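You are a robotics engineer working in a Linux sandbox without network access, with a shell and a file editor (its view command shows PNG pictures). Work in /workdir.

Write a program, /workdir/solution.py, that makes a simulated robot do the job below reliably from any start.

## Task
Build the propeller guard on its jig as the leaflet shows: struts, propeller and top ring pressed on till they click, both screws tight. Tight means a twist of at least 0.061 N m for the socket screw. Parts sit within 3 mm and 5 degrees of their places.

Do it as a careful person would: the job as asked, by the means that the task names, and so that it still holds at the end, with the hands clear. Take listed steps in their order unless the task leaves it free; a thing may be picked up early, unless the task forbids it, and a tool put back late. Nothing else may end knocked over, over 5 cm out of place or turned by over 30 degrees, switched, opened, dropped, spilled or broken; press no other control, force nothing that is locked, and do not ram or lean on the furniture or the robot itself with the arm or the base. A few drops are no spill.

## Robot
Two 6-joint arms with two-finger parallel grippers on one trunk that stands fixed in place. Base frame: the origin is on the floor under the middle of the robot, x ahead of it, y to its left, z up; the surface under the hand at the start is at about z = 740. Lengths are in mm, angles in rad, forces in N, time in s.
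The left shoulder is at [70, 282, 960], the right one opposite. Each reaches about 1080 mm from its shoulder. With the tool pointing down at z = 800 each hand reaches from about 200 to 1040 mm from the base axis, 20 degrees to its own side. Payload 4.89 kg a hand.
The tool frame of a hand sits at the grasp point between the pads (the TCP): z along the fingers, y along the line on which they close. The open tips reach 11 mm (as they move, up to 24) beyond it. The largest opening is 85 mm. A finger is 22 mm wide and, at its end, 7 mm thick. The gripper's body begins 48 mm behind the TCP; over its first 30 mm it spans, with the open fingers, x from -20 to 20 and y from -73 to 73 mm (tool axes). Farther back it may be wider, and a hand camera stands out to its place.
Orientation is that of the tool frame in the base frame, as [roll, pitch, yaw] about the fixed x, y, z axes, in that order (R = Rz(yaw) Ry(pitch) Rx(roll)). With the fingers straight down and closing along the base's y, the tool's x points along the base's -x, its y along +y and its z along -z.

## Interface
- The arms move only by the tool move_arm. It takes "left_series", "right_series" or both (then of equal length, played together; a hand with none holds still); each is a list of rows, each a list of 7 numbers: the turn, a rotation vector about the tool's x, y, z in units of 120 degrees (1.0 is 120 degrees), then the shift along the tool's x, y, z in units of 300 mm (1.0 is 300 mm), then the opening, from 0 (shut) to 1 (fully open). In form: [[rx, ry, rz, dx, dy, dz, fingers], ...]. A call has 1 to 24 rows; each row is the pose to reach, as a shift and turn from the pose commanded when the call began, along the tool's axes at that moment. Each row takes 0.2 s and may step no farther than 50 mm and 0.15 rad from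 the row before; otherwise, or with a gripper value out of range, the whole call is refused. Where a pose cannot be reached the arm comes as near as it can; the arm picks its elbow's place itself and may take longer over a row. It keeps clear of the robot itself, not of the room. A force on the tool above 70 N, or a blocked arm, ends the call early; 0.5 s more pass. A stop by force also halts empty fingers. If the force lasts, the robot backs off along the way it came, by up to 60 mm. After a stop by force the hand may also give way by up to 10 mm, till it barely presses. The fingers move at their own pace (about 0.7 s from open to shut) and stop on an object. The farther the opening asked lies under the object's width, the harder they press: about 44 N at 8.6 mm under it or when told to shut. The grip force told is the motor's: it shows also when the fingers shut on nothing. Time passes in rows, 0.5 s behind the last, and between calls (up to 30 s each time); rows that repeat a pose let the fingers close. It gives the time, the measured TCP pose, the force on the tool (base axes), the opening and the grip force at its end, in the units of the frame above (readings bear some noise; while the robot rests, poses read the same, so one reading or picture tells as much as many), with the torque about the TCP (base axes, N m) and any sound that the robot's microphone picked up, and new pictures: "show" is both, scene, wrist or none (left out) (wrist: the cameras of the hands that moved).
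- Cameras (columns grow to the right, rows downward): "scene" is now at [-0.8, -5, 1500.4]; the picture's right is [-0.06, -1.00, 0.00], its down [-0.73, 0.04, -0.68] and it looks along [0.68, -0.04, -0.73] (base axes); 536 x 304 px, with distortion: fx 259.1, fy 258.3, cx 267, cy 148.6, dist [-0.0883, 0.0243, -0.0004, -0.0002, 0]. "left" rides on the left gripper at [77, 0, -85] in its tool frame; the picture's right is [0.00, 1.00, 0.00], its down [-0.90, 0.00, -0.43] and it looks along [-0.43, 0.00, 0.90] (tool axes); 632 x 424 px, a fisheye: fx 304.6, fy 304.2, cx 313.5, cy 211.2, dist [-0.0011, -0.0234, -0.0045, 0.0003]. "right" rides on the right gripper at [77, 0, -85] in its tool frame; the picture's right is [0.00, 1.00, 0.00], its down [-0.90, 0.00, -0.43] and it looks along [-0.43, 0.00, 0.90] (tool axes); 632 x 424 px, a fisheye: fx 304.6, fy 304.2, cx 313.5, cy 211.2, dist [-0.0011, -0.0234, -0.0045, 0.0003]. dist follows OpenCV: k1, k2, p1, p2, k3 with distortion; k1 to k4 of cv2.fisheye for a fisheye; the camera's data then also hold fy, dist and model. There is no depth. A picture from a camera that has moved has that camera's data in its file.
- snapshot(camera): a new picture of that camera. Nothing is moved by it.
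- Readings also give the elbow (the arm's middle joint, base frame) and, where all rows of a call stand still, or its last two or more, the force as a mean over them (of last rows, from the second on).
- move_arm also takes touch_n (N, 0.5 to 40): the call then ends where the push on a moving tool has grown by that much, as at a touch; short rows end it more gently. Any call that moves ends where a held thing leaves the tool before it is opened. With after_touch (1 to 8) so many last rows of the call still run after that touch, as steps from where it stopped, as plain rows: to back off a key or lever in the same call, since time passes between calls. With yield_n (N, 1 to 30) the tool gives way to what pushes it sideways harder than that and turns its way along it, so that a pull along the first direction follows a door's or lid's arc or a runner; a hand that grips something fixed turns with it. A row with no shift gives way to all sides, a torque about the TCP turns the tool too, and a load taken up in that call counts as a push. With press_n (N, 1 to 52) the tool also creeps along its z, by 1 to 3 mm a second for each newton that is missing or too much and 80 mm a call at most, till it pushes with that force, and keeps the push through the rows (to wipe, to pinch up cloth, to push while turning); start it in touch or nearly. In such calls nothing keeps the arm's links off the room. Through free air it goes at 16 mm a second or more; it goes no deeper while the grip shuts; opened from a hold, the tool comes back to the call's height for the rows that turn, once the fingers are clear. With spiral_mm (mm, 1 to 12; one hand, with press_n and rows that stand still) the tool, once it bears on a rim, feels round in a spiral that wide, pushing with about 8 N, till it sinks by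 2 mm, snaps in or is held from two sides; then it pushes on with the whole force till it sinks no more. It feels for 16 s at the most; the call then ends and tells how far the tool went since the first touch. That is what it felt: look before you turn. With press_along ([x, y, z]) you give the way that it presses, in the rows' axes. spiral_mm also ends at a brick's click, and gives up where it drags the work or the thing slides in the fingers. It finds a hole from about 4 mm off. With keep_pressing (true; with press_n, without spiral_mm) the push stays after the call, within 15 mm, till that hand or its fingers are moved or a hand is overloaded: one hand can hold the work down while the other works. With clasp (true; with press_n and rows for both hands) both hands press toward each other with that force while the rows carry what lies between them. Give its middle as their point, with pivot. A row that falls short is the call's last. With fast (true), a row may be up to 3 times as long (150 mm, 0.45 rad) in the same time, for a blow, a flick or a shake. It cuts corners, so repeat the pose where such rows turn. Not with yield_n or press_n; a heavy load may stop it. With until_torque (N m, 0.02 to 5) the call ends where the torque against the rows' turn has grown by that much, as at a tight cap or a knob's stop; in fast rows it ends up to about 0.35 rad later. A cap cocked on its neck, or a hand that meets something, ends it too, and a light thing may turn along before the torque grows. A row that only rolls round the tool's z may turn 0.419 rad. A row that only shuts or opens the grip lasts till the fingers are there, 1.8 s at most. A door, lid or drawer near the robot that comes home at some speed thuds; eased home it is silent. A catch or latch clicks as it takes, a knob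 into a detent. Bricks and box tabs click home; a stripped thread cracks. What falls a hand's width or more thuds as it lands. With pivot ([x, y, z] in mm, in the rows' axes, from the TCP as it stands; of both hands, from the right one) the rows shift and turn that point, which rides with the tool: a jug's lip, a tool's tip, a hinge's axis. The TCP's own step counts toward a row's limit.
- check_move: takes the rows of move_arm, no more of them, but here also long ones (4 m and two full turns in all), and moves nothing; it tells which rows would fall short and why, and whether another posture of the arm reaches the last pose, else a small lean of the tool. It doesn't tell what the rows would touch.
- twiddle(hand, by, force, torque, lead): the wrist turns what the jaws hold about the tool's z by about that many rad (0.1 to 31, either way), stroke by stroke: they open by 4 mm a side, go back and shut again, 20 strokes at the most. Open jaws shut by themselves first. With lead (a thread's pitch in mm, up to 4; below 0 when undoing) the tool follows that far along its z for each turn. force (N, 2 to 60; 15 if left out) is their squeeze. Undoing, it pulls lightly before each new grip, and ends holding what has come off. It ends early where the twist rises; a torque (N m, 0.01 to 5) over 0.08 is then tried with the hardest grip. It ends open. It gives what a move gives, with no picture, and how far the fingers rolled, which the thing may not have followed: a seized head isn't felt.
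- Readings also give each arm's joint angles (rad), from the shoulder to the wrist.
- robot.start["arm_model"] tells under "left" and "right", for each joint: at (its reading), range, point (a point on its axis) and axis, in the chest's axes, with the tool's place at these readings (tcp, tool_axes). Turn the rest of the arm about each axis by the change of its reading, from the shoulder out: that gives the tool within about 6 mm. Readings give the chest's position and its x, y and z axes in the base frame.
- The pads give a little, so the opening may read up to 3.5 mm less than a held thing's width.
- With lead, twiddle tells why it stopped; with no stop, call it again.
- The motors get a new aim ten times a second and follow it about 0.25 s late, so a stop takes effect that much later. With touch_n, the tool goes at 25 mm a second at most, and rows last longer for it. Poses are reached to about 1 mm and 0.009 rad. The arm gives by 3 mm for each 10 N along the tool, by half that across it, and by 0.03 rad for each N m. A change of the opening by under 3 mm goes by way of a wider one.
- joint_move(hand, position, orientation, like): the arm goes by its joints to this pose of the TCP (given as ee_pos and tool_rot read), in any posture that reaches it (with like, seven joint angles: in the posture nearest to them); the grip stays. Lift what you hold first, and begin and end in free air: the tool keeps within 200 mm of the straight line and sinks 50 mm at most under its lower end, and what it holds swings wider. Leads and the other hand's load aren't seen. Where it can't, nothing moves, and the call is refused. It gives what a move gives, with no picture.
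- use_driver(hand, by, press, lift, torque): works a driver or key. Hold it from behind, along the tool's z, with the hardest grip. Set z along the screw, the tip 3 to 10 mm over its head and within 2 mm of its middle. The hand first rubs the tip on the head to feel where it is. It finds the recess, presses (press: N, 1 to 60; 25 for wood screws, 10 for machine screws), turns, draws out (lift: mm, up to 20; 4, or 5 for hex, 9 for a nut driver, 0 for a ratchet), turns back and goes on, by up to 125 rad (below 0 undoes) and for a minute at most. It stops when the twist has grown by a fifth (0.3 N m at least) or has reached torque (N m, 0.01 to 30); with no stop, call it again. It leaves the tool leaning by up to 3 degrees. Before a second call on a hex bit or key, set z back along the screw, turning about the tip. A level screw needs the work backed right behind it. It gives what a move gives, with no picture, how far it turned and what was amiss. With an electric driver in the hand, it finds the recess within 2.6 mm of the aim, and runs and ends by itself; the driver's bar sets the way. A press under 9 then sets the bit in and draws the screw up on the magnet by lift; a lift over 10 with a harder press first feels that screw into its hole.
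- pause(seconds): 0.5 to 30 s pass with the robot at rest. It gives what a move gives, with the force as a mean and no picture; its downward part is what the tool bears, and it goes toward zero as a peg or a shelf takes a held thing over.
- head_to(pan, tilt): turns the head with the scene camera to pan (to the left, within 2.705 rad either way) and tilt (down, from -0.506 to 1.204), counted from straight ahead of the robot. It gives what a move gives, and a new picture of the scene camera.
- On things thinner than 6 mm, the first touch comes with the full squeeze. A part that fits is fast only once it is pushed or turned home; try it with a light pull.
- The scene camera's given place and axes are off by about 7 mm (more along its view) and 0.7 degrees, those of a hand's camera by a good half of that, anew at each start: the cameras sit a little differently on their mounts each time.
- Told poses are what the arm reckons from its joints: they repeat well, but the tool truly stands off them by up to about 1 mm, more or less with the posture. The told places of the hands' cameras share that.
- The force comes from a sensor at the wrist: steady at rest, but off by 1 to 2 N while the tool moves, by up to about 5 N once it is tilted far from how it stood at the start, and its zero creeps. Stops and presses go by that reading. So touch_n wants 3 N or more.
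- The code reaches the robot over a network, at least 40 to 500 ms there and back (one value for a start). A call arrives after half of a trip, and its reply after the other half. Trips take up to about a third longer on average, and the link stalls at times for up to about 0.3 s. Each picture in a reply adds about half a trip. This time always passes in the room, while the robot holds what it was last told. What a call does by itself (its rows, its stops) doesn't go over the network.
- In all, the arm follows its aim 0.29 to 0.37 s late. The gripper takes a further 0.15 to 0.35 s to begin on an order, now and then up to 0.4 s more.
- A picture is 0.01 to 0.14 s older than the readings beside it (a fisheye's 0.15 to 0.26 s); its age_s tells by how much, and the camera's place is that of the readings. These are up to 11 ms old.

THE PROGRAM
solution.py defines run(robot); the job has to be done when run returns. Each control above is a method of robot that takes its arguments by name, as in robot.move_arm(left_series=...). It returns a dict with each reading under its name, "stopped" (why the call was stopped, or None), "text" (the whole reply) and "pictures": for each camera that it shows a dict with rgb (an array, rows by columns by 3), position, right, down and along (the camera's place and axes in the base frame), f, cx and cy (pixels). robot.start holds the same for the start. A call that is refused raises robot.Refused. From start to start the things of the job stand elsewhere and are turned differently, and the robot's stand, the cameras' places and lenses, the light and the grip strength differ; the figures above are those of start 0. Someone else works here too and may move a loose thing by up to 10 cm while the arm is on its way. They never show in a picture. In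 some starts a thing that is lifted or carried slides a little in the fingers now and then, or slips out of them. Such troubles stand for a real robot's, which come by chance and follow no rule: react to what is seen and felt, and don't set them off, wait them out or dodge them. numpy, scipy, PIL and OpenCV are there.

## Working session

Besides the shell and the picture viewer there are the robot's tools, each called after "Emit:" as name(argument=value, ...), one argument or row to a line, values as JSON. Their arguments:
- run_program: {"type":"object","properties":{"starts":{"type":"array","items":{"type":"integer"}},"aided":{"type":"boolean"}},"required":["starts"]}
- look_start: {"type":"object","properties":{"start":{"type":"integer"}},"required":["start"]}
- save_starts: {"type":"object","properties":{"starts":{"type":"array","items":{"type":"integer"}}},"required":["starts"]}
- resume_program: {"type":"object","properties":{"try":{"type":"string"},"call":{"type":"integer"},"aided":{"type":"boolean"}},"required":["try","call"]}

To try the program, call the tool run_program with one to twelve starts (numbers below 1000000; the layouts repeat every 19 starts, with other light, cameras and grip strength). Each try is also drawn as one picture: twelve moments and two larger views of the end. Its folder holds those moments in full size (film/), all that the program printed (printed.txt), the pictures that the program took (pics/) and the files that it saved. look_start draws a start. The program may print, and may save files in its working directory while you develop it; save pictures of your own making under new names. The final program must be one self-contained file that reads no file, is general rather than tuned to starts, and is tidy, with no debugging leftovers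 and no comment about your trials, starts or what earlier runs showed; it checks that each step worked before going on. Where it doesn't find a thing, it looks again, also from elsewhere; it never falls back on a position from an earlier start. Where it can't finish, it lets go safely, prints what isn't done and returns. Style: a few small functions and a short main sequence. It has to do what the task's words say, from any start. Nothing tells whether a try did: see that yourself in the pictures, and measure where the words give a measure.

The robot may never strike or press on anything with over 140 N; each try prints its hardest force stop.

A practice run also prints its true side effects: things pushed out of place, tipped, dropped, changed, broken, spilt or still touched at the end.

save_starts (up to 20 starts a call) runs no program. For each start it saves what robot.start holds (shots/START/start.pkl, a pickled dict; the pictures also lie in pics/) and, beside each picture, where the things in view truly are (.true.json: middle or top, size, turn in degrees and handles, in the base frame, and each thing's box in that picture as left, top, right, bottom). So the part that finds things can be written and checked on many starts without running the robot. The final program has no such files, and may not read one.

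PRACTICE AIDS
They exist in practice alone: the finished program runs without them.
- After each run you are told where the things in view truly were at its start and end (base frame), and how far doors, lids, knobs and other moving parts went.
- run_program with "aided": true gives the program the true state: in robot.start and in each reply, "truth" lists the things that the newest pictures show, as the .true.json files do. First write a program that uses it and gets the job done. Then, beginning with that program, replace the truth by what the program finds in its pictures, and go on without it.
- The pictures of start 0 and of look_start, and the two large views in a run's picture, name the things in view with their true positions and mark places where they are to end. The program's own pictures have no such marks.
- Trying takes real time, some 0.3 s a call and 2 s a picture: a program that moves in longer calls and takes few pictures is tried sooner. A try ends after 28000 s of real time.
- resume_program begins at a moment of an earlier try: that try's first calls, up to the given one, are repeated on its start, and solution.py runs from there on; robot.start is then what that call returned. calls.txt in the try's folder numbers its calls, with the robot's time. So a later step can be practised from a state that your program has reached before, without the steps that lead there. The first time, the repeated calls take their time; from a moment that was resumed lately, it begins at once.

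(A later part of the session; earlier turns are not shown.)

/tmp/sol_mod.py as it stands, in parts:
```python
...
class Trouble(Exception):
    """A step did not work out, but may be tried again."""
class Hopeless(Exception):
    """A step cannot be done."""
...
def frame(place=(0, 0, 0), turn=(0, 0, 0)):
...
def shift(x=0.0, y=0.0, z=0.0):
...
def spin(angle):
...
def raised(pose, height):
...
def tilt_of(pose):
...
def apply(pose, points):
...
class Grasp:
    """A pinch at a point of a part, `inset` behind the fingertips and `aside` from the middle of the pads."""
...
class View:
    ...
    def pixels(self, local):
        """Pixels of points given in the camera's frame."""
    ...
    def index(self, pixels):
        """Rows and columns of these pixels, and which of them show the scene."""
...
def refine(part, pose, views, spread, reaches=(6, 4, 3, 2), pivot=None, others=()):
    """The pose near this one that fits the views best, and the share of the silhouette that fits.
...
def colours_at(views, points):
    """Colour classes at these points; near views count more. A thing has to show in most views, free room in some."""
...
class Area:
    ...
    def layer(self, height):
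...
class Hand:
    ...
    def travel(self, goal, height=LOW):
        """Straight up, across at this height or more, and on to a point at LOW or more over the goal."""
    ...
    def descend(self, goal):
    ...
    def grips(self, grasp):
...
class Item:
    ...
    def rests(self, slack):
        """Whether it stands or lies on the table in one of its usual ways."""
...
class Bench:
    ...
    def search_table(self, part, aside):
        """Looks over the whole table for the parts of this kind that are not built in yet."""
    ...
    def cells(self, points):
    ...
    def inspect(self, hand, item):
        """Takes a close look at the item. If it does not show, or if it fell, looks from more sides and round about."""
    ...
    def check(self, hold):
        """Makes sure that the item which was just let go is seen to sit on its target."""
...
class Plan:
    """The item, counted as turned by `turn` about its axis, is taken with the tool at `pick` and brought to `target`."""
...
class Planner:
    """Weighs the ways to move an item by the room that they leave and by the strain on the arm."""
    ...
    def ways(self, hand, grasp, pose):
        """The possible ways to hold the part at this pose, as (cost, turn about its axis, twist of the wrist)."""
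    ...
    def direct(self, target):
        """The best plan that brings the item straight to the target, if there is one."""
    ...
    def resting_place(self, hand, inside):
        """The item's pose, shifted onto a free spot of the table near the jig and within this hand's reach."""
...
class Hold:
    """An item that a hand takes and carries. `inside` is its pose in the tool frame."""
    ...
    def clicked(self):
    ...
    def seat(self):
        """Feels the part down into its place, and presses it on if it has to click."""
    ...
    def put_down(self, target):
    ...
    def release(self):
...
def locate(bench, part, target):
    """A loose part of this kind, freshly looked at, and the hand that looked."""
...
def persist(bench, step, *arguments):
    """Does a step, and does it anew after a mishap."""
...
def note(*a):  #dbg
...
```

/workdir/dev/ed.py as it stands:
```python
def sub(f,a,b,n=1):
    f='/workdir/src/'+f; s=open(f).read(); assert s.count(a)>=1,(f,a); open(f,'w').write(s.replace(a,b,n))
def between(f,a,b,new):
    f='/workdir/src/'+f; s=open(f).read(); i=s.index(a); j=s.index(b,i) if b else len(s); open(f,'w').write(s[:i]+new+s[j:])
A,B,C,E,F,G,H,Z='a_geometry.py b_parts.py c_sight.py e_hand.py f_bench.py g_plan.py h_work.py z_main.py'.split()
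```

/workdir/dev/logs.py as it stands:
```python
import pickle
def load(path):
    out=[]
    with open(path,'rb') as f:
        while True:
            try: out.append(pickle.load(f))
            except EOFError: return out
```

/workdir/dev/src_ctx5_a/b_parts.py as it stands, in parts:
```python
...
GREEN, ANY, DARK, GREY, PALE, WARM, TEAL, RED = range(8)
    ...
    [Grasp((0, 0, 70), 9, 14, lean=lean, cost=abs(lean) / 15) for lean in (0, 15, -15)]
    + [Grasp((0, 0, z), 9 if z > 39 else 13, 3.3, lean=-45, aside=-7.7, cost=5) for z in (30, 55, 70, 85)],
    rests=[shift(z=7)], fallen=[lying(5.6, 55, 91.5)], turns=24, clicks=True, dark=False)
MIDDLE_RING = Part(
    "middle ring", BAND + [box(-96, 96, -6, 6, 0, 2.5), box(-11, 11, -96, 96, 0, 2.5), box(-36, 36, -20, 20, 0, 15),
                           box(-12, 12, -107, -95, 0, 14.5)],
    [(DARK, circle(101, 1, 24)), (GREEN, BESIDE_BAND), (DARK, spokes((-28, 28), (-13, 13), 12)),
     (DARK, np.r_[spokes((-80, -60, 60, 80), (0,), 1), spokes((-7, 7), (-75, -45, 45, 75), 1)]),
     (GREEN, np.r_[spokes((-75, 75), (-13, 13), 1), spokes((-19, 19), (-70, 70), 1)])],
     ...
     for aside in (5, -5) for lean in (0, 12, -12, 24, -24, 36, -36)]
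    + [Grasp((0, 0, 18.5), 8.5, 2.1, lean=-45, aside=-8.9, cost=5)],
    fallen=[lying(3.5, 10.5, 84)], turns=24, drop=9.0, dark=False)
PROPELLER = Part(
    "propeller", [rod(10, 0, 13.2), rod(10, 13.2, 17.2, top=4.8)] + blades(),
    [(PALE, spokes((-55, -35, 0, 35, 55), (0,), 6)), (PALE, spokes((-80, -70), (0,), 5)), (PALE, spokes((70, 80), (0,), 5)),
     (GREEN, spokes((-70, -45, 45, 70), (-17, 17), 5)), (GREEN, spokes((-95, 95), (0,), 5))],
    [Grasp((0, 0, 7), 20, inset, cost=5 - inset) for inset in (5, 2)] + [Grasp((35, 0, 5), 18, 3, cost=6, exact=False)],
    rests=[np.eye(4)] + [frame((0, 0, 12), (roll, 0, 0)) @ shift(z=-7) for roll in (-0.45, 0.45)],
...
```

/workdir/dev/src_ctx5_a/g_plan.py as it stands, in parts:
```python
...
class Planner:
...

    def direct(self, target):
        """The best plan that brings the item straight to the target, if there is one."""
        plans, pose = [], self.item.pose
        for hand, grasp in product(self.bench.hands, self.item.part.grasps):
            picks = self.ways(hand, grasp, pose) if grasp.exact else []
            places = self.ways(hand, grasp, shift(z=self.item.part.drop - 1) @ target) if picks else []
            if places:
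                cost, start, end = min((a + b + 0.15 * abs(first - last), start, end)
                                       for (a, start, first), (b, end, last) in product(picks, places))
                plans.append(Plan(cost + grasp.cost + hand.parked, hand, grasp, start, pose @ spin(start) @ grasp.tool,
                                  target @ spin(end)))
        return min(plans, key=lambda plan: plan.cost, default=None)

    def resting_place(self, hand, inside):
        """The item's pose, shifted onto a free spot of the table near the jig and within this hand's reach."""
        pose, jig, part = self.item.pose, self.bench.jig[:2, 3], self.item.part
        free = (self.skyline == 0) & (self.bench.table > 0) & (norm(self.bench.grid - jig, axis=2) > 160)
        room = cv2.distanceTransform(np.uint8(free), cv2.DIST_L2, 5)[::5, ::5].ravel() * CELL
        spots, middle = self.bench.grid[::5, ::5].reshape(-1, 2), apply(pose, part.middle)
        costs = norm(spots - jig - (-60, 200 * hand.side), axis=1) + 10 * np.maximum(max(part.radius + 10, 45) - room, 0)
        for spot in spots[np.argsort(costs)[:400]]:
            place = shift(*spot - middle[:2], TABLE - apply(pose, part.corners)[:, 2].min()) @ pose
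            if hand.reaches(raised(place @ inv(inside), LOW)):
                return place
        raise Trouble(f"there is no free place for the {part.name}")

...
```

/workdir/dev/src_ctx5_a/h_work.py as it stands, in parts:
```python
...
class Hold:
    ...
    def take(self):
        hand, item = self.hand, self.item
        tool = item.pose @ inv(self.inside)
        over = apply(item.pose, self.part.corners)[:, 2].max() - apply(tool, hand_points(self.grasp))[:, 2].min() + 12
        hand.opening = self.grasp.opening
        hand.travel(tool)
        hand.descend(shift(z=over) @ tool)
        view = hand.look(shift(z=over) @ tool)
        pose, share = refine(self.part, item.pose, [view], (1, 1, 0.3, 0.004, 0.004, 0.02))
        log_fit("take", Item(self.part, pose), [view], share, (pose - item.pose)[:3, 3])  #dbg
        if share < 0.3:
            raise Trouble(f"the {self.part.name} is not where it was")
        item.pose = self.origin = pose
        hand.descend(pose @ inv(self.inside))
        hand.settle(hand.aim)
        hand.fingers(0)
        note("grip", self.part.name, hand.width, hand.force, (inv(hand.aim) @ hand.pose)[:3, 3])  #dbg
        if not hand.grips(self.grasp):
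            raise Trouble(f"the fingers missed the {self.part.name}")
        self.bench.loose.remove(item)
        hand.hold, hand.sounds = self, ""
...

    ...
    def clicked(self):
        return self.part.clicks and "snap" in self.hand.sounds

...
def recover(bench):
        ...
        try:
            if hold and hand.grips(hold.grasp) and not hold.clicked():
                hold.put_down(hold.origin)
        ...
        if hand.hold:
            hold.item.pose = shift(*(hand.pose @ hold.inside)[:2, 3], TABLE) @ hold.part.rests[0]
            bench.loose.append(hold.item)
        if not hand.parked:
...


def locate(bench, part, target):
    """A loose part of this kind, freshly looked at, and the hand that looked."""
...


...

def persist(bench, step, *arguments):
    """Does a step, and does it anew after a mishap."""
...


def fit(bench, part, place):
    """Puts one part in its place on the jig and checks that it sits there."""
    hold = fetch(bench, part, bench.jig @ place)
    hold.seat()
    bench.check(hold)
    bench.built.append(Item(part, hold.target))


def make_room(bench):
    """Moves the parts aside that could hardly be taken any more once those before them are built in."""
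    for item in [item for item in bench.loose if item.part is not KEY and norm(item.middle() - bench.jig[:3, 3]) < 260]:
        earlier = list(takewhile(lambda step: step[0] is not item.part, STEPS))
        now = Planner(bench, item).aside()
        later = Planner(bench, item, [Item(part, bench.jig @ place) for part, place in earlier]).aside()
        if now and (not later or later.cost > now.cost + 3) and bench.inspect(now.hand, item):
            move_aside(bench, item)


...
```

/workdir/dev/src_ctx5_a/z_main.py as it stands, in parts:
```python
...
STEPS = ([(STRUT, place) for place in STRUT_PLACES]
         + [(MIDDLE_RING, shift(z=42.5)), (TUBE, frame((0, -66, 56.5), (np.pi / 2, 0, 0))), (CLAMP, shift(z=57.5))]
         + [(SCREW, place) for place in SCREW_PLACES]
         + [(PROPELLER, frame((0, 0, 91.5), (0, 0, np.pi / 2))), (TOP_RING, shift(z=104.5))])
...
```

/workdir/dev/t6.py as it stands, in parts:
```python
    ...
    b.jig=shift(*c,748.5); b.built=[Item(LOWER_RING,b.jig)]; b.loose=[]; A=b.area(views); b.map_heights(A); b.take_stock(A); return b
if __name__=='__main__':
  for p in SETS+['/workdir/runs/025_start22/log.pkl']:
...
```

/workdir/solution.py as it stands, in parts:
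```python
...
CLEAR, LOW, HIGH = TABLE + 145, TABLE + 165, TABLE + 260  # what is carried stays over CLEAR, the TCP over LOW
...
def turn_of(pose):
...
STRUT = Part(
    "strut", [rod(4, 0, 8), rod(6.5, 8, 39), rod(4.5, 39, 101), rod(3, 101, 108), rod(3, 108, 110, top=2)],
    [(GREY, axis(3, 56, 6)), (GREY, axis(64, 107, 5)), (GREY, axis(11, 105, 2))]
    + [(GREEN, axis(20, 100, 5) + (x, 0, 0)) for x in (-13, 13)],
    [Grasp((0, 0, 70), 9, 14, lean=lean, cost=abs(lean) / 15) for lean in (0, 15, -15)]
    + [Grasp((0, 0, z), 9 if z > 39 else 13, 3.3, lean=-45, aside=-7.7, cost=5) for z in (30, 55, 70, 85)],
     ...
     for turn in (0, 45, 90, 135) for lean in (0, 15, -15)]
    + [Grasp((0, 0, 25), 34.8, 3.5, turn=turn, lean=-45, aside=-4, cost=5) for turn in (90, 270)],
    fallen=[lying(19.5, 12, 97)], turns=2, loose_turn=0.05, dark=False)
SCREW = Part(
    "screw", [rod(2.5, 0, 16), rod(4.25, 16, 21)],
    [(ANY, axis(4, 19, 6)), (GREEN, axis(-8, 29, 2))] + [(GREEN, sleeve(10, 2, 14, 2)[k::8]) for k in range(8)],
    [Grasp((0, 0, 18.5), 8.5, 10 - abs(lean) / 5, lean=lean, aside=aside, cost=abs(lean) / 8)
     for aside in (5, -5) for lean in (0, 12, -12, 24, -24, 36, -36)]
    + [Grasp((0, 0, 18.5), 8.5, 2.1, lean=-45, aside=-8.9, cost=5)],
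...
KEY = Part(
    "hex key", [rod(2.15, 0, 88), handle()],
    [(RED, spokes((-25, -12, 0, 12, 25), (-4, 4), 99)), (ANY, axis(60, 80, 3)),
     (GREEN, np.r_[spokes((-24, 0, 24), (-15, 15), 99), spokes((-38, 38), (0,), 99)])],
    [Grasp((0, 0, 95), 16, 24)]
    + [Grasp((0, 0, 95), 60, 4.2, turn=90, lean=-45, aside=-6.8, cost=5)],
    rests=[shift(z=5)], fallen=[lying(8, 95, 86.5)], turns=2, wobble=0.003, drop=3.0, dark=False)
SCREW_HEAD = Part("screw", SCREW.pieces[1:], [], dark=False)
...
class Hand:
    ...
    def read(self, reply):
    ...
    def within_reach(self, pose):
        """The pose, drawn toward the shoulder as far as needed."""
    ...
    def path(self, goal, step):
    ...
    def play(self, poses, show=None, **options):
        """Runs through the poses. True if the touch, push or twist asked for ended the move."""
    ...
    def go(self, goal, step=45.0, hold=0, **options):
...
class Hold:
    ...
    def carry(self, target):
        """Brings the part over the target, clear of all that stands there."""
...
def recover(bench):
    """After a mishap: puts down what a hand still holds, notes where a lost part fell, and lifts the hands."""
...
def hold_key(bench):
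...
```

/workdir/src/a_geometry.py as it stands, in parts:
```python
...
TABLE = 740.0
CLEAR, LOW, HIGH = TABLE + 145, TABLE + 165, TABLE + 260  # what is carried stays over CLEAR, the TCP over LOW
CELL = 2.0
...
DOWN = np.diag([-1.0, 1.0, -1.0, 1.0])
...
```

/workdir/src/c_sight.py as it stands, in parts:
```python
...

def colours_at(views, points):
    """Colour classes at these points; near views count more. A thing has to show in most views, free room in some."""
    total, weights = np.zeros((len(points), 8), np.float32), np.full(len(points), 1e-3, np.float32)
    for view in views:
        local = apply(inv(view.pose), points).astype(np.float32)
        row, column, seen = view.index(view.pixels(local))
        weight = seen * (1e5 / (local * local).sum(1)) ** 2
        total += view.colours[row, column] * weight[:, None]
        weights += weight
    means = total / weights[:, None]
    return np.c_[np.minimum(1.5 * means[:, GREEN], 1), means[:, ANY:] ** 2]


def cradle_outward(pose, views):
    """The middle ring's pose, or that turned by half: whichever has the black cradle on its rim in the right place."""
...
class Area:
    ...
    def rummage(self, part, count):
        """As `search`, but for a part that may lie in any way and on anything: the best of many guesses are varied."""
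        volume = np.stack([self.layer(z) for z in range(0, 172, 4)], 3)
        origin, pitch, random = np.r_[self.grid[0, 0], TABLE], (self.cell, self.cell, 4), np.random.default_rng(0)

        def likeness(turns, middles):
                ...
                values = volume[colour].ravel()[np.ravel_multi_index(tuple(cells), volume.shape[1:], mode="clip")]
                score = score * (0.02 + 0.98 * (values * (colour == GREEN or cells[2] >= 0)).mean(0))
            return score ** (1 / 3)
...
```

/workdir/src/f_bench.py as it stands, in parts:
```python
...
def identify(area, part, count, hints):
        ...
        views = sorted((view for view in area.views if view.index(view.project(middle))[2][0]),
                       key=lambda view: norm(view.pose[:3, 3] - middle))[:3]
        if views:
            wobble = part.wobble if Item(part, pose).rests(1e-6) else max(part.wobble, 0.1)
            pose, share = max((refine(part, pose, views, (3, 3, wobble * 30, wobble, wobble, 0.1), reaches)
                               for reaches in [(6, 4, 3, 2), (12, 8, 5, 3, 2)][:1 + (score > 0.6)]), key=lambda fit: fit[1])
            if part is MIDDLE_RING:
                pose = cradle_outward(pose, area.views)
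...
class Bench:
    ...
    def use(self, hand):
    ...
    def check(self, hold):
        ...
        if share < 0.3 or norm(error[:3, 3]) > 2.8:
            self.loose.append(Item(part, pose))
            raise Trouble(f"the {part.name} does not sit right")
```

View /tmp/m.png

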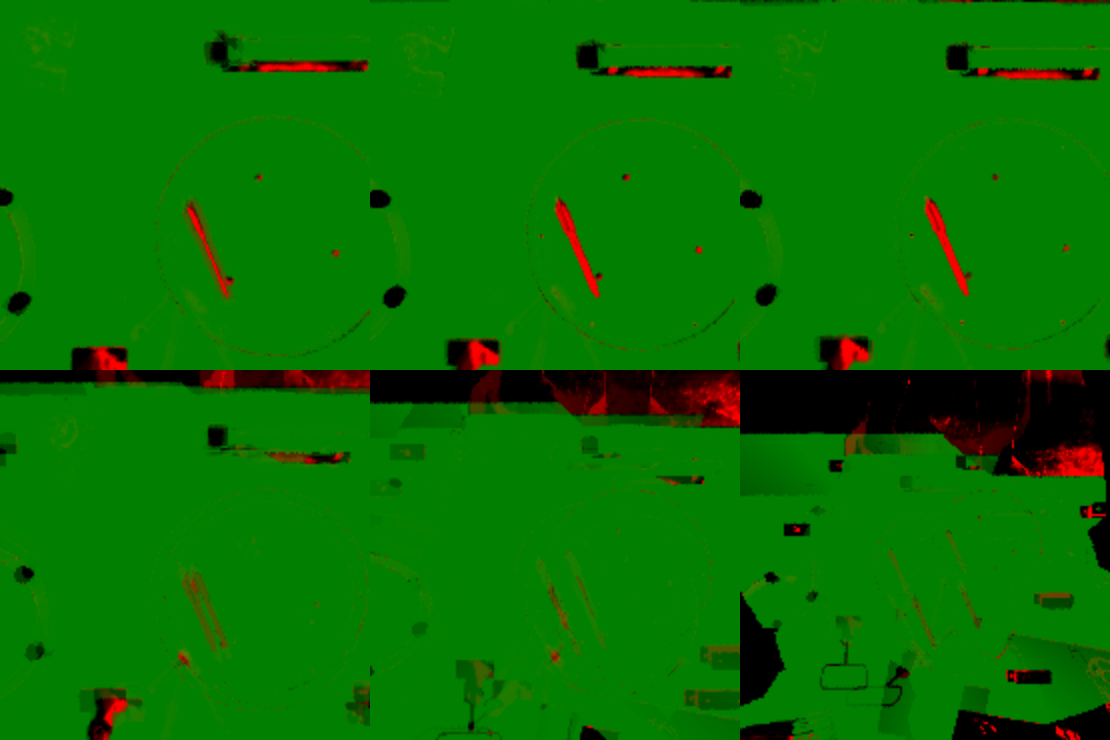

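```bash
cd /workdir/dev && cat > /tmp/e4.py <<'EOF'
from ed import *
sub(C,'''score = score * (0.02 + 0.98 * (values * (colour == GREEN or cells[2] >= 0)).mean(0))''','''score = score * (0.02 + 0.98 * values.mean(0))''')
sub(C,'''        volume = np.stack([self.layer(z) for z in range(0, 172, 4)], 3)
        origin, pitch, random = np.r_[self.grid[0, 0], TABLE], (self.cell, self.cell, 4), np.random.default_rng(0)
''','''        volume = np.stack([self.layer(z) for z in range(-4, 172, 4)], 3)
        volume[ANY:, [0, -1]] = volume[ANY:, :, [0, -1]] = volume[ANY:, ..., [0, -1]] = 0
        origin, pitch, random = np.r_[self.grid[0, 0], TABLE - 4], (self.cell, self.cell, 4), np.random.default_rng(0)
''')
between(C,'def colours_at','def cradle_outward','''def colours_at(views, points):
    """Colour classes at these points; near views count more. A thing has to show in most views, free room in some."""
    total, weights, count = np.zeros((len(points), 8), np.float32), np.full(len(points), 1e-3, np.float32), np.float32(0)
    for view in views:
        local = apply(inv(view.pose), points).astype(np.float32)
        row, column, seen = view.index(view.pixels(local))
        weight = seen * (1e5 / (local * local).sum(1)) ** 2
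        total += view.colours[row, column] * weight[:, None]
        weights, count = weights + weight, count + seen
    means, proof = total / weights[:, None], np.minimum(count / (1 + (len(views) > 2)), 1)
    return np.c_[np.minimum(1.5 * means[:, GREEN], 1), means[:, ANY:] ** 2 * proof[:, None]]


''')
sub(F,'(3, 3, wobble * 30, wobble, wobble, 0.1)','(3, 3, wobble * 50 ** (wobble == 0.1) * 30 ** (wobble != 0.1), wobble, wobble, 0.1)')
between(F,'            wobble = part.wobble if','            if part is MIDDLE_RING','''            wobble, drop = (part.wobble, 30 * part.wobble) if Item(part, pose).rests(1e-6) else (0.1, 6)
            pose, share = max((refine(part, pose, views, (3, 3, drop, wobble, wobble, 0.1), reaches)
                               for reaches in [(6, 4, 3, 2), (12, 8, 5, 3, 2)][:1 + (score > 0.6)]), key=lambda fit: fit[1])
''')
sub(F,'middle))[:3]','middle))[:4]')
# --- planner
between(G,'    def resting_place',None,'''    def resting_place(self, hold, target):
        """A level pose for the held item on a free spot of the table, turned so that it can go on to the target."""
        bench, hand, part, jig = self.bench, hold.hand, self.item.part, self.bench.jig[:2, 3]
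        pose = hand.aim @ inv(hold.grasp.tool)
        tilt = min((tilt_of(rest) for rest in part.rests[:1] + part.fallen), key=lambda tilt: abs(tilt - tilt_of(pose)))
        across = np.cross((0, 0, 1), pose[:3, 2])
        level = frame(turn=across * (tilt - tilt_of(pose)) / max(norm(across), 1e-6)) @ hand.aim @ hold.inside
        level = shift(*-apply(level, part.middle)[:2], TABLE - apply(level, part.corners)[:, 2].min()) @ level
        free = (self.skyline == 0) & (bench.table > 0) & (norm(bench.grid - jig, axis=2) > 160)
        room = cv2.distanceTransform(np.uint8(free), cv2.DIST_L2, 5)[::10, ::10].ravel() * CELL
        spots = bench.grid[::10, ::10].reshape(-1, 2)
        costs = norm(spots - jig - (-60, 200 * hand.side), axis=1) + 10 * np.maximum(max(part.radius + 20, 55) - room, 0)
        places = [[shift(*spot) @ spin(yaw) @ level for yaw in np.arange(0, 6.2, np.pi / 4)] for spot in spots[np.argsort(costs)[:150]]]
        places = [place for turned in places for place in turned if hand.reaches(raised(place @ inv(hold.inside), LOW))]
        if not places:
            raise Trouble(f"there is no free place for the {part.name}")
        plans = [self.direct(target, place) for place in places[:16]]
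        return places[np.argmin([plan.cost + 0.1 * k if plan else np.inf for k, plan in enumerate(plans)])]

    def aside(self):
        """The best plan that merely moves the item to a free place, where it can be taken anew."""
        part, middle, pose = self.item.part, self.item.middle(), self.item.pose
        if part is PROPELLER:  # its round hub can be taken from straight above even where it lies aslant
            pose = frame(middle, np.cross(pose[:3, 2], (0, 0, 1))) @ shift(*-middle) @ pose
        plans = [Plan(cost + grasp.cost + hand.parked, hand, grasp, turn, pose @ spin(turn) @ grasp.tool)
                 for hand, grasp in product(self.bench.hands, part.grasps) for cost, turn, _ in self.ways(hand, grasp, pose)]
        return min(plans, key=lambda plan: plan.cost, default=None)
''')
sub(G,'''    def direct(self, target):
        """The best plan that brings the item straight to the target, if there is one."""
        plans, pose = [], self.item.pose
''','''    def direct(self, target, pose=None):
        """The best plan that brings the item straight to the target, from its own pose or this one, if there is any."""
        plans, pose = [], self.item.pose if pose is None else pose
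''')
# --- work
between(H,'def locate(','def persist(','''def sightings(bench, part, target):
    """The loose parts of this kind, one by one and freshly looked at; when none is left, it searches the table."""
    for aside in (0, 30, None):
        items = [item for item in bench.loose if item.part is part]
        for item in sorted(items, key=lambda item: (item.rests(0.1) and not item.lost, item.middle()[1])):
            planner = Planner(bench, item)
            plan = not item.lost and (planner.direct(target) or planner.aside())
            hand = plan.hand if plan else min(bench.hands, key=lambda hand: norm(hand.shoulder - item.middle()) + 150 * hand.parked)
            if bench.inspect(hand, item):
                yield item
        if aside is not None:
            bench.search_table(part, aside)


def take(bench, item, plan):
    note("plan", item.part.name, plan.hand.name, plan.cost, plan.grasp.point, plan.grasp.lean, np.degrees(tilt_of(plan.pick @ DOWN)), "aside" if plan.target is None else np.degrees(tilt_of(plan.target @ plan.grasp.tool @ DOWN)))  #dbg
    bench.use(plan.hand)
    hold = Hold(bench, item, plan)
    hold.take()
    return hold


def move_aside(bench, item, target):
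    """Lays the item on a free spot, if there is room to take it, and looks at it there."""
    plan = Planner(bench, item).aside()
    if plan:
        hold = take(bench, item, plan)
        hold.put_down(Planner(bench, item).resting_place(hold, target))
    note("no room", item.part.name) if not plan else None  #dbg
    return plan and bench.inspect(plan.hand, item)


def fetch(bench, part, target):
    """Takes a part in such a way that it can go to the target; if need be, by way of a free place."""
    for item in sightings(bench, part, target):
        for _ in range(3):
            plan = Planner(bench, item).direct(target)
            if plan:
                return take(bench, item, plan)
            if not move_aside(bench, item, target):
                break
    raise Hopeless(f"no {part.name} can be found and taken")


''')
sub(H,'''        if now and (not later or later.cost > now.cost + 3) and bench.inspect(now.hand, item):
            move_aside(bench, item)''','''        if now and (not later or later.cost > now.cost + 3) and bench.inspect(now.hand, item):
            move_aside(bench, item, bench.jig @ STEPS[len(earlier)][1])''')
between(H,'def fit(bench','def make_room','''def fit(bench, part, place):
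    """Puts one part in its place on the jig and checks, by its click or by sight, that it sits there."""
    hold = fetch(bench, part, bench.jig @ place)
    try:
        hold.seat()
    except Trouble:
        if not hold.clicked():
            raise
        hold.release()
    if not hold.clicked():
        bench.check(hold)
    bench.built.append(Item(part, hold.target))


''')
sub(H,'return self.part.clicks and "snap" in self.hand.sounds','return "snap" in self.hand.sounds')
sub(H,'''            if hold and hand.grips(hold.grasp) and not hold.clicked():''','''            if hold and hand.grips(hold.grasp):''')
sub(H,'''            hold.item.pose = shift(*(hand.pose @ hold.inside)[:2, 3], TABLE) @ hold.part.rests[0]
            bench.loose.append(hold.item)''','''            bench.loose.append(Item(hold.part, hand.pose @ hold.inside, lost=True))''')
sub(H,'''        hand.travel(tool)
        hand.descend(shift(z=over) @ tool)''','''        hand.travel(tool, apply(item.pose, self.part.corners)[:, 2].max() + 40)
        hand.descend(shift(z=over) @ tool)''')
sub(H,'''        pose, share = refine(self.part, item.pose, [view], (1, 1, 0.3, 0.004, 0.004, 0.02))''','''        pose, share = refine(self.part, item.pose, [view], (1, 1, 0.3, 0.004, 0.004, 0.02))''')
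sub(F,'self.loose.append(Item(part, pose))\n            raise','self.loose.append(Item(part, pose, lost=True))\n            raise')
sub(B,'''     for z in (30, 55, 70, 85)],''' if False else '''lean=-45, aside=-7.7, cost=5) for z in (30, 55, 70, 85)],''','''lean=-45, aside=-7.7, cost=5) for z in (30, 55, 70, 85)]
    + [Grasp((0, 0, z), 9 if z > 39 else 13, 2.5, lean=90 + lean, aside=lean / 5.5, cost=abs(z - 50) / 20 + abs(lean) / 15, exact=False)
       for z in (20, 52, 70, 90) for lean in (0, 30, -30)],''')
sub(B,'''lean=-45, aside=-8.9, cost=5)],''','''lean=-45, aside=-8.9, cost=5)]
    + [Grasp((0, 0, 18.5), 8.5, 2.5, lean=lean, aside=aside, exact=False) for lean in (90, -90) for aside in (0, 7, -7)],''')
EOF
python - < /tmp/e4.py && python t7.py | grep -v cradle
```

```text
TRUE {'name': 'guard strut', 'centre': [774.0, -66.0, 754.0], 'size': [13.0, 13.0, 110.0], 'yaw': -64.0, 'tilt': 92, 'foot_top_z': [743.0, 765.0]}
   spot strut [774.46 -65.48 754.25] 93.06 0.64 4
3.173551559448242
TRUE {'name': 'guard strut', 'centre': [685.0, 26.0, 754.0], 'size': [13.0, 13.0, 110.0], 'yaw': -163.0, 'tilt': 92, 'foot_top_z': [743.0, 765.0]}
   spot strut [685.49  25.97 753.85] 91.17 0.64 4
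3.38610577583313
TRUE {'name': 'guard strut', 'centre': [613.0, 371.0, 747.0], 'size': [13.0, 13.0, 110.0], 'yaw': 99.0, 'tilt': 89, 'foot_top_z': [737.0, 758.0]}
   spot strut [612.68 370.44 747.18] 89.15 0.63 4
3.4488940238952637
```

```bash
cd /workdir/dev && cat > /tmp/e5.py <<'EOF'
from ed import *
sub(B,'''2.5, lean=90 + lean, aside=lean / 5.5, cost=abs(z - 50) / 20 + abs(lean) / 15, exact=False)
       for z in (20, 52, 70, 90) for lean in (0, 30, -30)],''','''2.5, lean=side + lean, aside=-lean / 5.5, cost=abs(z - 50) / 20 + lean / 15,
             exact=False) for z in (20, 52, 70, 90) for side in (90, -90) for lean in (0, 30)],''')
sub(B,'''lean=-45, aside=-4, cost=5) for turn in (90, 270)],''','''lean=-45, aside=-4, cost=5) for turn in (0, 90)]
    + [Grasp((0, 0, 26), 34.8, 6, turn=turn, lean=lean, exact=False) for turn in (0, 45, 90, 135) for lean in (90, -90)],''')
sub(B,'''lean=-45, aside=-6.8, cost=5)],''','''lean=-45, aside=-6.8, cost=5)]
    + [Grasp((0, 0, 95), 60, 5, turn=90, lean=lean, exact=False) for lean in (90, -90)],''')
EOF
python - < /tmp/e5.py
cat > build.py <<'EOF'
import glob,sys
def source(final=False, skip=()):
    s=''.join(open(f).read() for f in sorted(glob.glob('/workdir/src/*.py')) if not any(k in f for k in skip))
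    if final: s=''.join(l for l in s.splitlines(True) if not l.rstrip().endswith('#dbg')).rstrip()+'\n'
    return s
if __name__=='__main__':
    s=source('final' in sys.argv)
    if 'drop' in sys.argv:
        s+='\nDROP_SPEC = %s\n'%sys.argv[sys.argv.index('drop')+1]+open('/workdir/dev/harness.py').read()
    open('/workdir/solution.py','w').write(s)
EOF
cat > harness.py <<'EOF'
# practice harness: drops parts on purpose. DROP_SPEC: {"steps": [...], "phase": (lo, hi), "until": n}
import traceback
_carry, _persist, _rng, _done = Hold.carry, persist, np.random.default_rng(DROP_SPEC.get("seed", 1)), set()
def _drop_carry(self, target):
    k = "key" if self.part is KEY else len(self.bench.built)
    if k in _done or k not in DROP_SPEC["steps"] or norm((target - self.bench.jig)[:2, 3]) > 110:
        return _carry(self, target)
    _done.add(k)
    hand, tool = self.hand, target @ inv(self.inside)
    phase = DROP_SPEC["steps"][k] if isinstance(DROP_SPEC["steps"], dict) else _rng.uniform(*DROP_SPEC["phase"])
    hang = max(pose[2, 3] - apply(pose @ self.inside, self.part.corners)[:, 2].min() for pose in (tool, hand.aim))
    top = max(LOW, CLEAR + hang)
    if phase < 0:
        poses = hand.path(raised(hand.aim, top), 12); n = int(len(poses) * (1 + phase))
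    else:
        hand.go(raised(hand.aim, top), step=25)
        poses = hand.path(hand.within_reach(raised(tool, top)), 45); n = int(len(poses) * phase)
    poses = (poses + [poses[-1]] * 8)[:n + 3]
    if len(poses) > 20:
        hand.play(poses[:-12]); n -= len(poses) - 12; poses = poses[-12:]
    steps = [inv(hand.aim) @ pose for pose in poses]
    rows = [[*turn_of(s) * 1.5 / np.pi, *s[:3, 3] / 300, 0 if j < n else min((self.grasp.width + 8) / 85, 1)] for j, s in enumerate(steps)]
    hand.read(hand.robot.move_arm(**{hand.name + "_series": rows}))
    hand.aim, hand.opening = hand.pose, min(self.grasp.width + 8, 85)
    note("DROP", k, self.part.name, phase, hand.pose[:3, 3] - self.bench.jig[:3, 3])
    raise Trouble("dropped on purpose")
Hold.carry = _drop_carry
def persist(bench, step, *arguments):
    if len(bench.built) > DROP_SPEC.get("until", 99):
        return
    try:
        return _persist(bench, step, *arguments)
    except Exception as e:
        print("FAILED", len(bench.built), repr(e), flush=True); note("FAILED", len(bench.built), traceback.format_exc()[-600:] if not isinstance(e, Hopeless) else e)
        recover(bench)
        if step is fit:
            bench.built.append(Item(arguments[0], bench.jig @ arguments[1]))
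            if arguments[0] is not STRUT and arguments[0] is not SCREW: DROP_SPEC["until"] = 0
if DROP_SPEC.get("skip_tighten"):
    _tighten = tighten
    def tighten(bench, place):
        if "key" not in _done and "key" in DROP_SPEC["steps"]:
            hold = hold_key(bench); hold.carry(bench.jig @ place @ shift(z=21))
EOF
python build.py drop '{"steps": {1:-0.3, 2:0.3, 3:1.2, 4:0.8, 5:1.2, 6:0.55, 7:0.2, 8:-0.1, 9:0.2, 10:-0.1, 11:0.3, "key":-0.05, 12:0.1, 13:0.1}, "skip_tighten": True}'
```

```text
(no output)
```

Emit:
run_program(
  starts=[21],
  aided=true,
)

```text
start 21: the program ran to its end; ended at 2389 s after 794 calls; force stops 0; side effects: none; picture: runs/030_start21/film.png
truly, at the start (base frame, mm): spoked middle ring middle [623.0, 216.0, 751.0], turned 77.0 degrees; carbon arm tube middle [438.0, -130.0, 760.0], turned -90.0 degrees; motor clamp middle [573.0, -344.0, 761.0], turned -99.0 degrees; guard strut middle [443.0, 258.0, 802.0], turned -90.0 degrees; guard strut middle [443.0, 213.0, 802.0], turned -90.0 degrees; guard strut middle [443.0, 168.0, 802.0], turned -90.0 degrees; guard strut middle [443.0, 123.0, 802.0], turned -90.0 degrees; guard strut middle [443.0, 78.0, 802.0], turned -90.0 degrees; guard strut middle [443.0, 33.0, 802.0], turned -90.0 degrees; socket screw middle [671.0, -286.0, 750.0], turned -57.0 degrees; socket screw middle [521.0, 12.0, 750.0], turned -16.0 degrees; white propeller middle [386.0, -328.0, 748.0], turned -85.0 degrees; top guard ring middle [641.0, -538.0, 747.0], turned -177.0 degrees; red hex key middle [735.0, -322.0, 797.0], turned -90.0 degrees; leaflet middle [890.0, -156.0, 873.0], turned -92.0 degrees; lower guard ring middle [613.0, -150.0, 754.0], turned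 -90.0 degrees
truly, at the end (base frame, mm): spoked middle ring middle [613.0, -150.0, 802.0], turned -90.0 degrees; carbon arm tube middle [438.0, -130.0, 760.0], turned -90.0 degrees; motor clamp middle [573.0, -344.0, 761.0], turned -99.0 degrees; guard strut middle [645.0, -530.0, 746.0], turned -18.0 degrees; guard strut middle [714.0, -150.0, 807.0], turned -100.0 degrees; guard strut middle [563.0, -237.0, 807.0], turned -135.0 degrees; guard strut middle [512.0, -150.0, 807.0], turned 128.0 degrees; guard strut middle [664.0, -237.0, 807.0], turned -124.0 degrees; guard strut middle [664.0, -62.0, 807.0], turned -31.0 degrees; socket screw middle [671.0, -286.0, 750.0], turned -57.0 degrees; socket screw middle [521.0, 12.0, 750.0], turned -16.0 degrees; white propeller middle [386.0, -328.0, 748.0], turned -85.0 degrees; top guard ring middle [641.0, -538.0, 747.0], turned -177.0 degrees; red hex key middle [735.0, -322.0, 797.0], turned -90.0 degrees
Trying again: dropped on purpose
Trying again: dropped on purpose
Trying again: dropped on purpose
Trying again: dropped on purpose
Trying again: the fingers missed the strut
Trying again: dropped on purpose
FAILED 6 Hopeless('no strut can be found and taken')
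Trying again: dropped on purpose
Trying again: the fingers missed the tube
Trying again: the fingers missed the tube
Trying again: the fingers missed the tube
Trying again: the fingers missed the tube
Trying again: the fingers missed the tube
FAILED 8 Hopeless('too many mishaps')
```

```bash
cd /workdir && grep -v -E "anchor|cradle" runs/030_start21/notes.txt | cut -c1-170 | sed -n 3,175p
```

```text
[28]    spot strut [443.22  32.24 801.88] 0.22 0.4 2
[28] plan strut right 0.04 (0, 0, 70) 0 0.22 0.0
[29] take strut [443.3  32.5 801.9] 0.92 [ 0.12  0.25 -0.01]
[29] grip strut 8.8 [-0.3 -0.1  0.3] [-0.27  0.45 -0.02]
[29] DROP 1 strut -0.3 [-170.08  182.48  216.8 ]
[29] TROUBLE dropped on purpose
[33]    spot strut [497.09  47.46 753.9 ] 101.66 0.63 4
[33] plan strut right 0.8 (0, 0, 52) -90 13.25 aside
[34] take strut [497.5  47.5 753.8] 0.65 [ 0.37  0.1  -0.02]
[34] grip strut 8.8 [0. 0. 0.] [ 0.02 -0.05  0.16]
[36]    spot strut [ 464.51 -327.76  736.73] 87.86 0.71 2
[36] no room strut
[38]    spot strut [443.03  77.43 802.01] 0.29 0.38 2
[38] plan strut right 0.04 (0, 0, 70) 0 0.29 0.0
[39] take strut [443.   77.6 802. ] 0.87 [-0.15  0.2   0.01]
[39] grip strut 8.8 [ 0.2 -0.4 -0.1] [-0.05 -0.02  0.12]
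[40] held strut [ 664.5 -237.2  827.2] 0.83 0.83 0.79 [-0.01 -0.03 -0.12] [-0.62  0.02 -0.09]
[40] touch strut True 0.42 [-0.2 -0.5 -0.7] heard: snap
[42]    spot strut [ 464.85 -326.65  740.17] 93.46 0.56 2
[42] no room strut
[44]    spot strut [443.18 122.26 801.87] 0.19 0.41 2
[44] plan strut right 0.02 (0, 0, 70) 0 0.19 0.0
[45] take strut [443.4 122.8 801.9] 0.92 [ 0.23  0.64 -0.01]
[45] grip strut 8.8 [-0.1 -0.4 -0.8] [ 0.23 -0.13 -0.45]
[45] DROP 2 strut 0.3 [-104.48   72.58  216.4 ]
[45] TROUBLE dropped on purpose
[47]    spot strut [ 464.79 -327.31  738.4 ] 90.6 0.61 2
[47] no room strut
[51]    spot strut [ 447.92 -124.7   752.21] 81.31 0.46 4
[51] no room strut
[53]    spot strut [443.1  167.6  801.94] 0.25 0.34 2
[53] plan strut right 0.03 (0, 0, 70) 0 0.25 0.0
[54] take strut [442.9 167.6 801.9] 0.83 [-0.25 -0.02 -0.02]
[54] grip strut 8.8 [ 0.1 -0.5  0.3] [-0.18 -0.39  0.01]
[55] held strut [ 562.3 -237.4  827.4] 0.79 0.79 0.9 [-0.08 -0.16 -0.26] [ 0.32 -0.63  0.11]
[55] touch strut True 0.16 [ 1.2  0.1 -1.6] heard: snap
[57]    spot strut [ 464.75 -326.94  741.28] 94.13 0.59 2
[57] no room strut
[59]    spot strut [ 429.73 -109.42  740.01] 83.8 0.35 2
[59] no room strut
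[61]    spot strut [443.13 212.61 801.99] 0.2 0.35 2
[61] plan strut right 0.03 (0, 0, 70) 0 0.2 0.0
[62] take strut [443.1 212.8 802. ] 0.94 [ 0.03  0.16 -0.02]
[62] grip strut 8.8 [ 0.  -0.4 -0.4] [-0.53 -0.21  0.66]
[62] DROP 3 strut 1.2 [100.82   0.08 217.1 ]
[62] TROUBLE dropped on purpose
[64]    spot strut [ 464.5  -328.01  736.17] 88.3 0.66 2
[64] no room strut
[68]    spot strut [ 713.79 -150.3   807.3 ] 0.1 0.44 4
[68] plan strut right 0.02 (0, 0, 70) 0 0.1 0.0
[69] take strut [ 714.5 -150.1  807.3] 0.8 [0.71 0.23 0.02]
[69] grip strut 8.8 [ 0.1 -0.2 -0.3] [0.24 0.06 0.01]
[70] held strut [ 714.2 -150.3  827.8] 0.81 0.81 0.83 [-0.08 -0.06 -0.35] [-0.7  -0.33 -0.08]
[70] touch strut True -0.35 [ 0.5 -0.6 -1. ] heard: snap
[72]    spot strut [ 464.66 -328.18  735.63] 88.14 0.74 2
[72] no room strut
[74]    spot strut [ 430.27 -112.44  741.46] 80.26 0.45 2
[74] no room strut
[76]    spot strut [443.16 257.42 801.9 ] 0.18 0.55 2
[76] plan strut right 0.01 (0, 0, 70) 0 0.18 0.0
[77] take strut [443.4 257.9 801.9] 0.89 [ 0.19  0.52 -0.  ]
[77] grip strut 8.8 [ 0.1 -0.6 -0.1] [0.07 0.04 0.07]
[77] DROP 4 strut 0.8 [-100.88    0.58  216.8 ]
[77] TROUBLE dropped on purpose
[79]    spot strut [ 464.91 -326.37  740.61] 93.6 0.55 2
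[79] no room strut
[83]    spot strut [ 485.32 -120.92  758.14] 108.17 0.42 4
[83] plan strut right 2.28 (0, 0, 52) 90 21.83 aside
[84] take strut [ 484.1 -120.2  758.1] 0.73 [-2.01  0.97 -0.06]
[84] grip strut 8.8 [-0.7 -1.7  0. ] [ 0.21 -0.21  0.28]
[86]    spot strut [ 645.67 -530.89  741.53] 95.25 0.75 2
[86] no room strut
[88]    spot strut [ 429.82 -110.39  743.4 ] 84.73 0.46 2
[88] no room strut
[106]    spot strut [ 389.66 -306.55  801.81] 11.72 0.08 2
[106]    spot strut [ 390.68 -295.06  853.88] 169.98 0.08 2
[108]    spot strut [ 449.93 -175.9   860.01] 35.79 0.1 4
[108]    spot strut [ 405.29 -184.36  830.81] 146.57 0.1 4
[108]    spot strut [ 415.79 -182.51  854.94] 145.52 0.08 4
[108] inspect failed strut [ 434.14 -333.46  744.76]
[110]    spot strut [ 464.32 -328.17  736.52] 88.66 0.71 2
[110] no room strut
[114]    spot strut [ 500.18 -113.93  753.29] 80.89 0.56 4
[114] plan strut right 10.3 (0, 0, 30) -45 36.2 45.0
[115] take strut [ 499.3 -114.3  753.3] 0.63 [-0.94 -0.44  0.03]
[115] grip strut 12.9 [-0.2 -0.6 -0.7] [-0.47 -0.05 -0.28]
[116] held strut [ 512.3 -149.5  827.7] 0.67 0.67 0.76 [-0.06 -0.05 -0.05] [ 0.09 -0.03 -2.38]
[116] touch strut True -0.28 [ 0.5 -1.8 -1.5] heard: snap
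[118]    spot strut [ 464.4  -327.08  739.34] 94.76 0.58 2
[118] no room strut
[120]    spot strut [ 422.67 -196.24  804.95] 8.28 0.14 2
[120]    spot strut [ 420.18 -203.22  854.85] 173.09 0.11 2
[120]    spot strut [ 426.92 -192.91  781.93] 7.98 0.11 2
[122]    spot strut [ 447.04 -131.04  743.58] 91.59 0.15 4
[122]    spot strut [405.36   3.14 856.49] 48.82 0.08 4
[122]    spot strut [397.07 -23.06 891.83] 74.96 0.07 4
[122] inspect failed strut [ 428.68 -139.3   749.87]
[124]    spot strut [ 428.68 -135.34  746.18] 83.58 0.37 2
[124] no room strut
[142]    spot strut [ 406.24 -359.74  853.69] 6.41 0.1 2
[142]    spot strut [ 420.62 -303.81  852.68] 16.72 0.09 2
[142]    spot strut [ 416.59 -344.52  785.02] 16.11 0.08 2
[144]    spot strut [ 409.5  -181.72  839.79] 41.06 0.08 4
[144]    spot strut [ 424.58 -191.3   867.59] 138.45 0.07 4
[144]    spot strut [ 393.32 -169.88  808.86] 39.07 0.07 4
[144] inspect failed strut [ 452.31 -331.36  744.62]
[146]    spot strut [ 462.57 -328.43  746.1 ] 85.31 0.62 2
[146]    spot strut [ 432.2  -357.31  852.11] 8.99 0.1 2
[148]    spot strut [ 462.46 -328.68  745.64] 85.9 0.53 4
[148] plan strut left 10.84 (0, 0, 85) -45 41.09 45.0
[149] take strut [ 462.9 -329.4  745.6] 0.39 [ 0.47 -0.91  0.01]
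[149] grip strut 0.0 [1.2 0.5 1.5] [-0.06  0.    0.08]
[149] TROUBLE the fingers missed the strut
[151]    spot strut [ 464.45 -328.82  743.68] 94.07 0.49 2
[151] plan strut left 1.87 (0, 0, 20) -90 5.82 aside
[152] take strut [ 465.5 -329.7  743.7] 0.57 [ 1.49 -2.96  0.06]
[152] grip strut 12.9 [0.5 0.  0.3] [ 0.06 -0.04  0.01]
[154]    spot strut [543.49  73.98 741.65] 94.45 0.56 2
[154] no room strut
[158]    spot strut [ 444.28 -112.45  740.4 ] 94.01 0.38 4
[158]    spot strut [ 450.54 -126.75  756.44] 83.83 0.32 4
[158] inspect failed strut [ 613.08 -149.98  803.5 ]
[160]    spot strut [ 429.88 -113.1   743.26] 81.5 0.46 2
[160] no room strut
[180]    spot strut [ 448.66 -118.84  753.37] 85.04 0.39 4
[180] inspect failed strut [ 613.08 -149.98  803.5 ]
[182]    spot strut [ 419.15 -189.46  808.13] 165.92 0.13 2
[182]    spot strut [ 423.58 -194.17  781.36] 167.29 0.13 2
[182]    spot strut [ 414.08 -200.65  859.01] 171.01 0.1 2
[184]    spot strut [ 450.4  -130.38  760.05] 93.12 0.15 4
[184]    spot strut [401.48 -13.59 874.06] 59.62 0.12 4
[184] inspect failed strut [ 428.04 -143.12  747.71]
[186]    spot strut [ 429.33 -113.46  744.53] 88.05 0.48 2
[186] no room strut
[188]    spot strut [541.24  70.43 747.96] 94.92 0.57 2
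[188] plan strut right 10.06 (0, 0, 30) -45 50.04 45.0
[189] take strut [542.8  69.9 747.9] 0.55 [ 1.59 -0.84 -0.09]
[189] grip strut 12.9 [ 0.2  0.9 -1.5] [-0.16  0.26  0.06]
[189] DROP 5 strut 1.2 [ 31.32  81.98 175.7 ]
[189] TROUBLE dropped on purpose
[191]    spot strut [ 427.54 -130.94  751.41] 95.98 0.43 2
[191] no room strut
[195]    spot strut [610.86 -75.65 758.46] 98.09 0.38 4
[195] plan strut left 14.14 (0, 0, 55) -45 53.1 45.0
[196] take strut [612.6 -76.3 758.6] 0.64 [ 1.64 -0.42  0.16]
[196] grip strut 8.8 [2.2 0.7 2.2] [-0.21  0.1  -0.4 ]
[197] held strut [663.6 -62.8 827. ] 0.59 0.59 0.73 [-0.02  0.05  0.14] [-0.03 -0.08  0.95]
[197] touch strut True -0.29 [ 0.8 -1.  -0.7] heard: snap
[199]    spot strut [ 429.34 -146.82  745.03] 86.8 0.42 2
[199] no room strut
[219]    spot strut [ 444.52 -113.13  741.26] 93.47 0.37 4
[219]    spot strut [ 444.85 -138.34  741.74] 96.3 0.33 4
[219] inspect failed strut [ 613.08 -149.98  803.5 ]
[221]    spot strut [ 422.36 -193.28  782.12] 166.93 0.12 2
[221]    spot strut [ 415.87 -202.02  850.99] 171.76 0.1 2
[221]    spot strut [ 418.25 -199.49  824.36] 9.06 0.09 2
[223]    spot strut [401.81  -2.36 873.44] 127.55 0.18 4
[223]    spot strut [ 446.61 -130.95  743.18] 93.28 0.12 4
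[223]    spot strut [391.88 -27.62 895.62] 102.58 0.04 4
[223] inspect failed strut [ 428.24 -143.24  748.63]
[225]    spot strut [ 429.36 -113.9   745.65] 88.78 0.5 2
[225] no room strut
[243]    spot strut [ 645.46 -530.82  741.98] 94.99 0.66 2
[243] no room strut
[247]    spot strut [ 449.95 -118.58  755.14] 83.58 0.37 4
[247] inspect failed strut [ 613.08 -149.98  803.5 ]
[249]    spot strut [ 429.05 -112.    745.75] 100.39 0.42 2
[249] no room strut
[249] FAILED 6 no strut can be found and taken
[251]    spot middle ring [622.42 216.16 747.94] 0.15 0.84 2
[251] plan middle ring right 0.56 (0, 0, 9) 0 0.15 0.0
[252] take middle ring [622.8 215.6 748.2] 0.9 [ 0.38 -0.55  0.26]
[252] grip middle ring 72.1 [-1.  -0.3 -2. ] [-0.27 -0.4  -0.13]
```

```bash
cd /workdir && grep -v -E "anchor|cradle" runs/030_start21/notes.txt | cut -c1-170 | sed -n 176,215p; cd dev; python - <<'EOF'
from logs import load
L=load('/workdir/runs/030_start21/log.pkl'); print(len(L))
for k in (32,50,82,113,194,len(L)-1):
    print(k,[(t['name'][-6:],t['centre'],t['tilt']) for t in L[k]['truth'] if ('strut' in t['name'] and t['tilt']>3) or 'tube' in t['name']])
EOF
```

```text
[252] DROP 7 middle ring 0.2 [  6.52 243.48 156.  ]
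[252] TROUBLE dropped on purpose
[256]    spot middle ring [620.21 134.15 748.15] 0.06 0.92 4
[256] plan middle ring right 0.45 (0, 0, 9) 0 0.06 0.0
[257] take middle ring [619.5 133.8 748.3] 0.91 [-0.67 -0.29  0.18]
[257] grip middle ring 72.1 [-0.9 -0.2 -0.9] [-0.17  0.04  0.13]
[258] held middle ring [ 612.7 -150.4  881.2] 0.89 0.89 0.89 [ 0.11 -0.01 -0.08] [-0.05  0.06 -1.4 ]
[258] touch middle ring True 62.48 [-0.8 -0.6 -2.2] 
[259] held middle ring [ 612.5 -150.3  861.1] 0.86 0.86 0.86 [ 0.1  -0.01 -0.03] [ 0.13 -0.28 -1.34]
[260] held middle ring [ 614.1 -150.   881.7] 0.89 0.89 0.89 [ 0.1  -0.02 -0.1 ] [ 0.49 -0.86 -1.19]
[260] touch middle ring True 0.9 [-1.  -0.4 -2.1] 
[262] shows middle ring [ 613.2 -150.3  798.9] 0.76 [ 0.16 -0.33  0.42] [ 0.51 -2.87 -3.45]
[264]    spot tube [ 437.65 -130.23  759.36] 90.08 0.78 2
[264] plan tube right 4.59 (0, 0, -45) 90 10.08 aside
[265] take tube [ 437.3 -130.3  759.4] 0.84 [-0.34 -0.08  0.07]
[265] grip tube 24.5 [ 2.   0.  -0.7] [-0.21 -0.91 -0.18]
[265] TROUBLE the fingers missed the tube
[267]    spot tube [ 437.27 -130.12  760.36] 89.86 0.87 2
[267] plan tube right 4.23 (0, 0, -45) 90 3.26 aside
[268] take tube [ 437.6 -130.2  760.2] 0.78 [ 0.35 -0.12 -0.16]
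[268] grip tube 24.1 [-0.4 -0.6  0.7] [-0.06 -0.18 -0.03]
[268] TROUBLE the fingers missed the tube
[270]    spot tube [ 437.5  -130.28  759.63] 89.84 0.83 2
[270] plan tube right 4.7 (0, 0, -45) 90 12.03 aside
[271] take tube [ 437.3 -130.4  759.7] 0.72 [-0.18 -0.11  0.07]
[271] grip tube 24.5 [ 1.7 -1.2  1.2] [-0.01 -0.89  0.28]
[271] TROUBLE the fingers missed the tube
[273]    spot tube [ 437.5  -130.09  760.4 ] 89.79 0.85 2
[273] plan tube right 4.08 (0, 0, -45) 90 0.36 aside
[274] take tube [ 437.5 -130.2  760.2] 0.76 [-0.05 -0.1  -0.16]
[274] grip tube 24.1 [ 1.6 -0.3 -0.5] [ 0.09 -0.25 -0.15]
[274] TROUBLE the fingers missed the tube
[276]    spot tube [ 437.5  -130.14  759.91] 89.95 0.83 2
[276] plan tube right 4.41 (0, 0, -45) 90 6.58 aside
[277] take tube [ 437.4 -130.1  759.9] 0.86 [-0.14  0.03 -0.02]
[277] grip tube 24.1 [ 2.6  0.  -0.5] [ 0.13 -0.58  0.11]
[277] TROUBLE the fingers missed the tube
[277] FAILED 8 too many mishaps
277
32 [('m tube', [438.0, -130.0, 760.0], 4), (' strut', [497.0, 48.0, 753.0], 101)]
50 [('m tube', [438.0, -130.0, 760.0], 4), (' strut', [502.0, -115.0, 753.0], 81), (' strut', [463.0, -330.0, 746.0], 92)]
82 [('m tube', [438.0, -130.0, 760.0], 4), (' strut', [484.0, -120.0, 757.0], 105), (' strut', [500.0, -115.0, 753.0], 81), (' strut', [463.0, -330.0, 746.0], 92)]
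113 [('m tube', [438.0, -130.0, 760.0], 4), (' strut', [645.0, -530.0, 746.0], 92), (' strut', [500.0, -115.0, 753.0], 81), (' strut', [463.0, -330.0, 746.0], 92)]
194 [('m tube', [438.0, -130.0, 760.0], 4), (' strut', [645.0, -530.0, 746.0], 92), (' strut', [611.0, -77.0, 758.0], 97)]
276 [('m tube', [438.0, -130.0, 760.0], 4), (' strut', [645.0, -530.0, 746.0], 92)]
```

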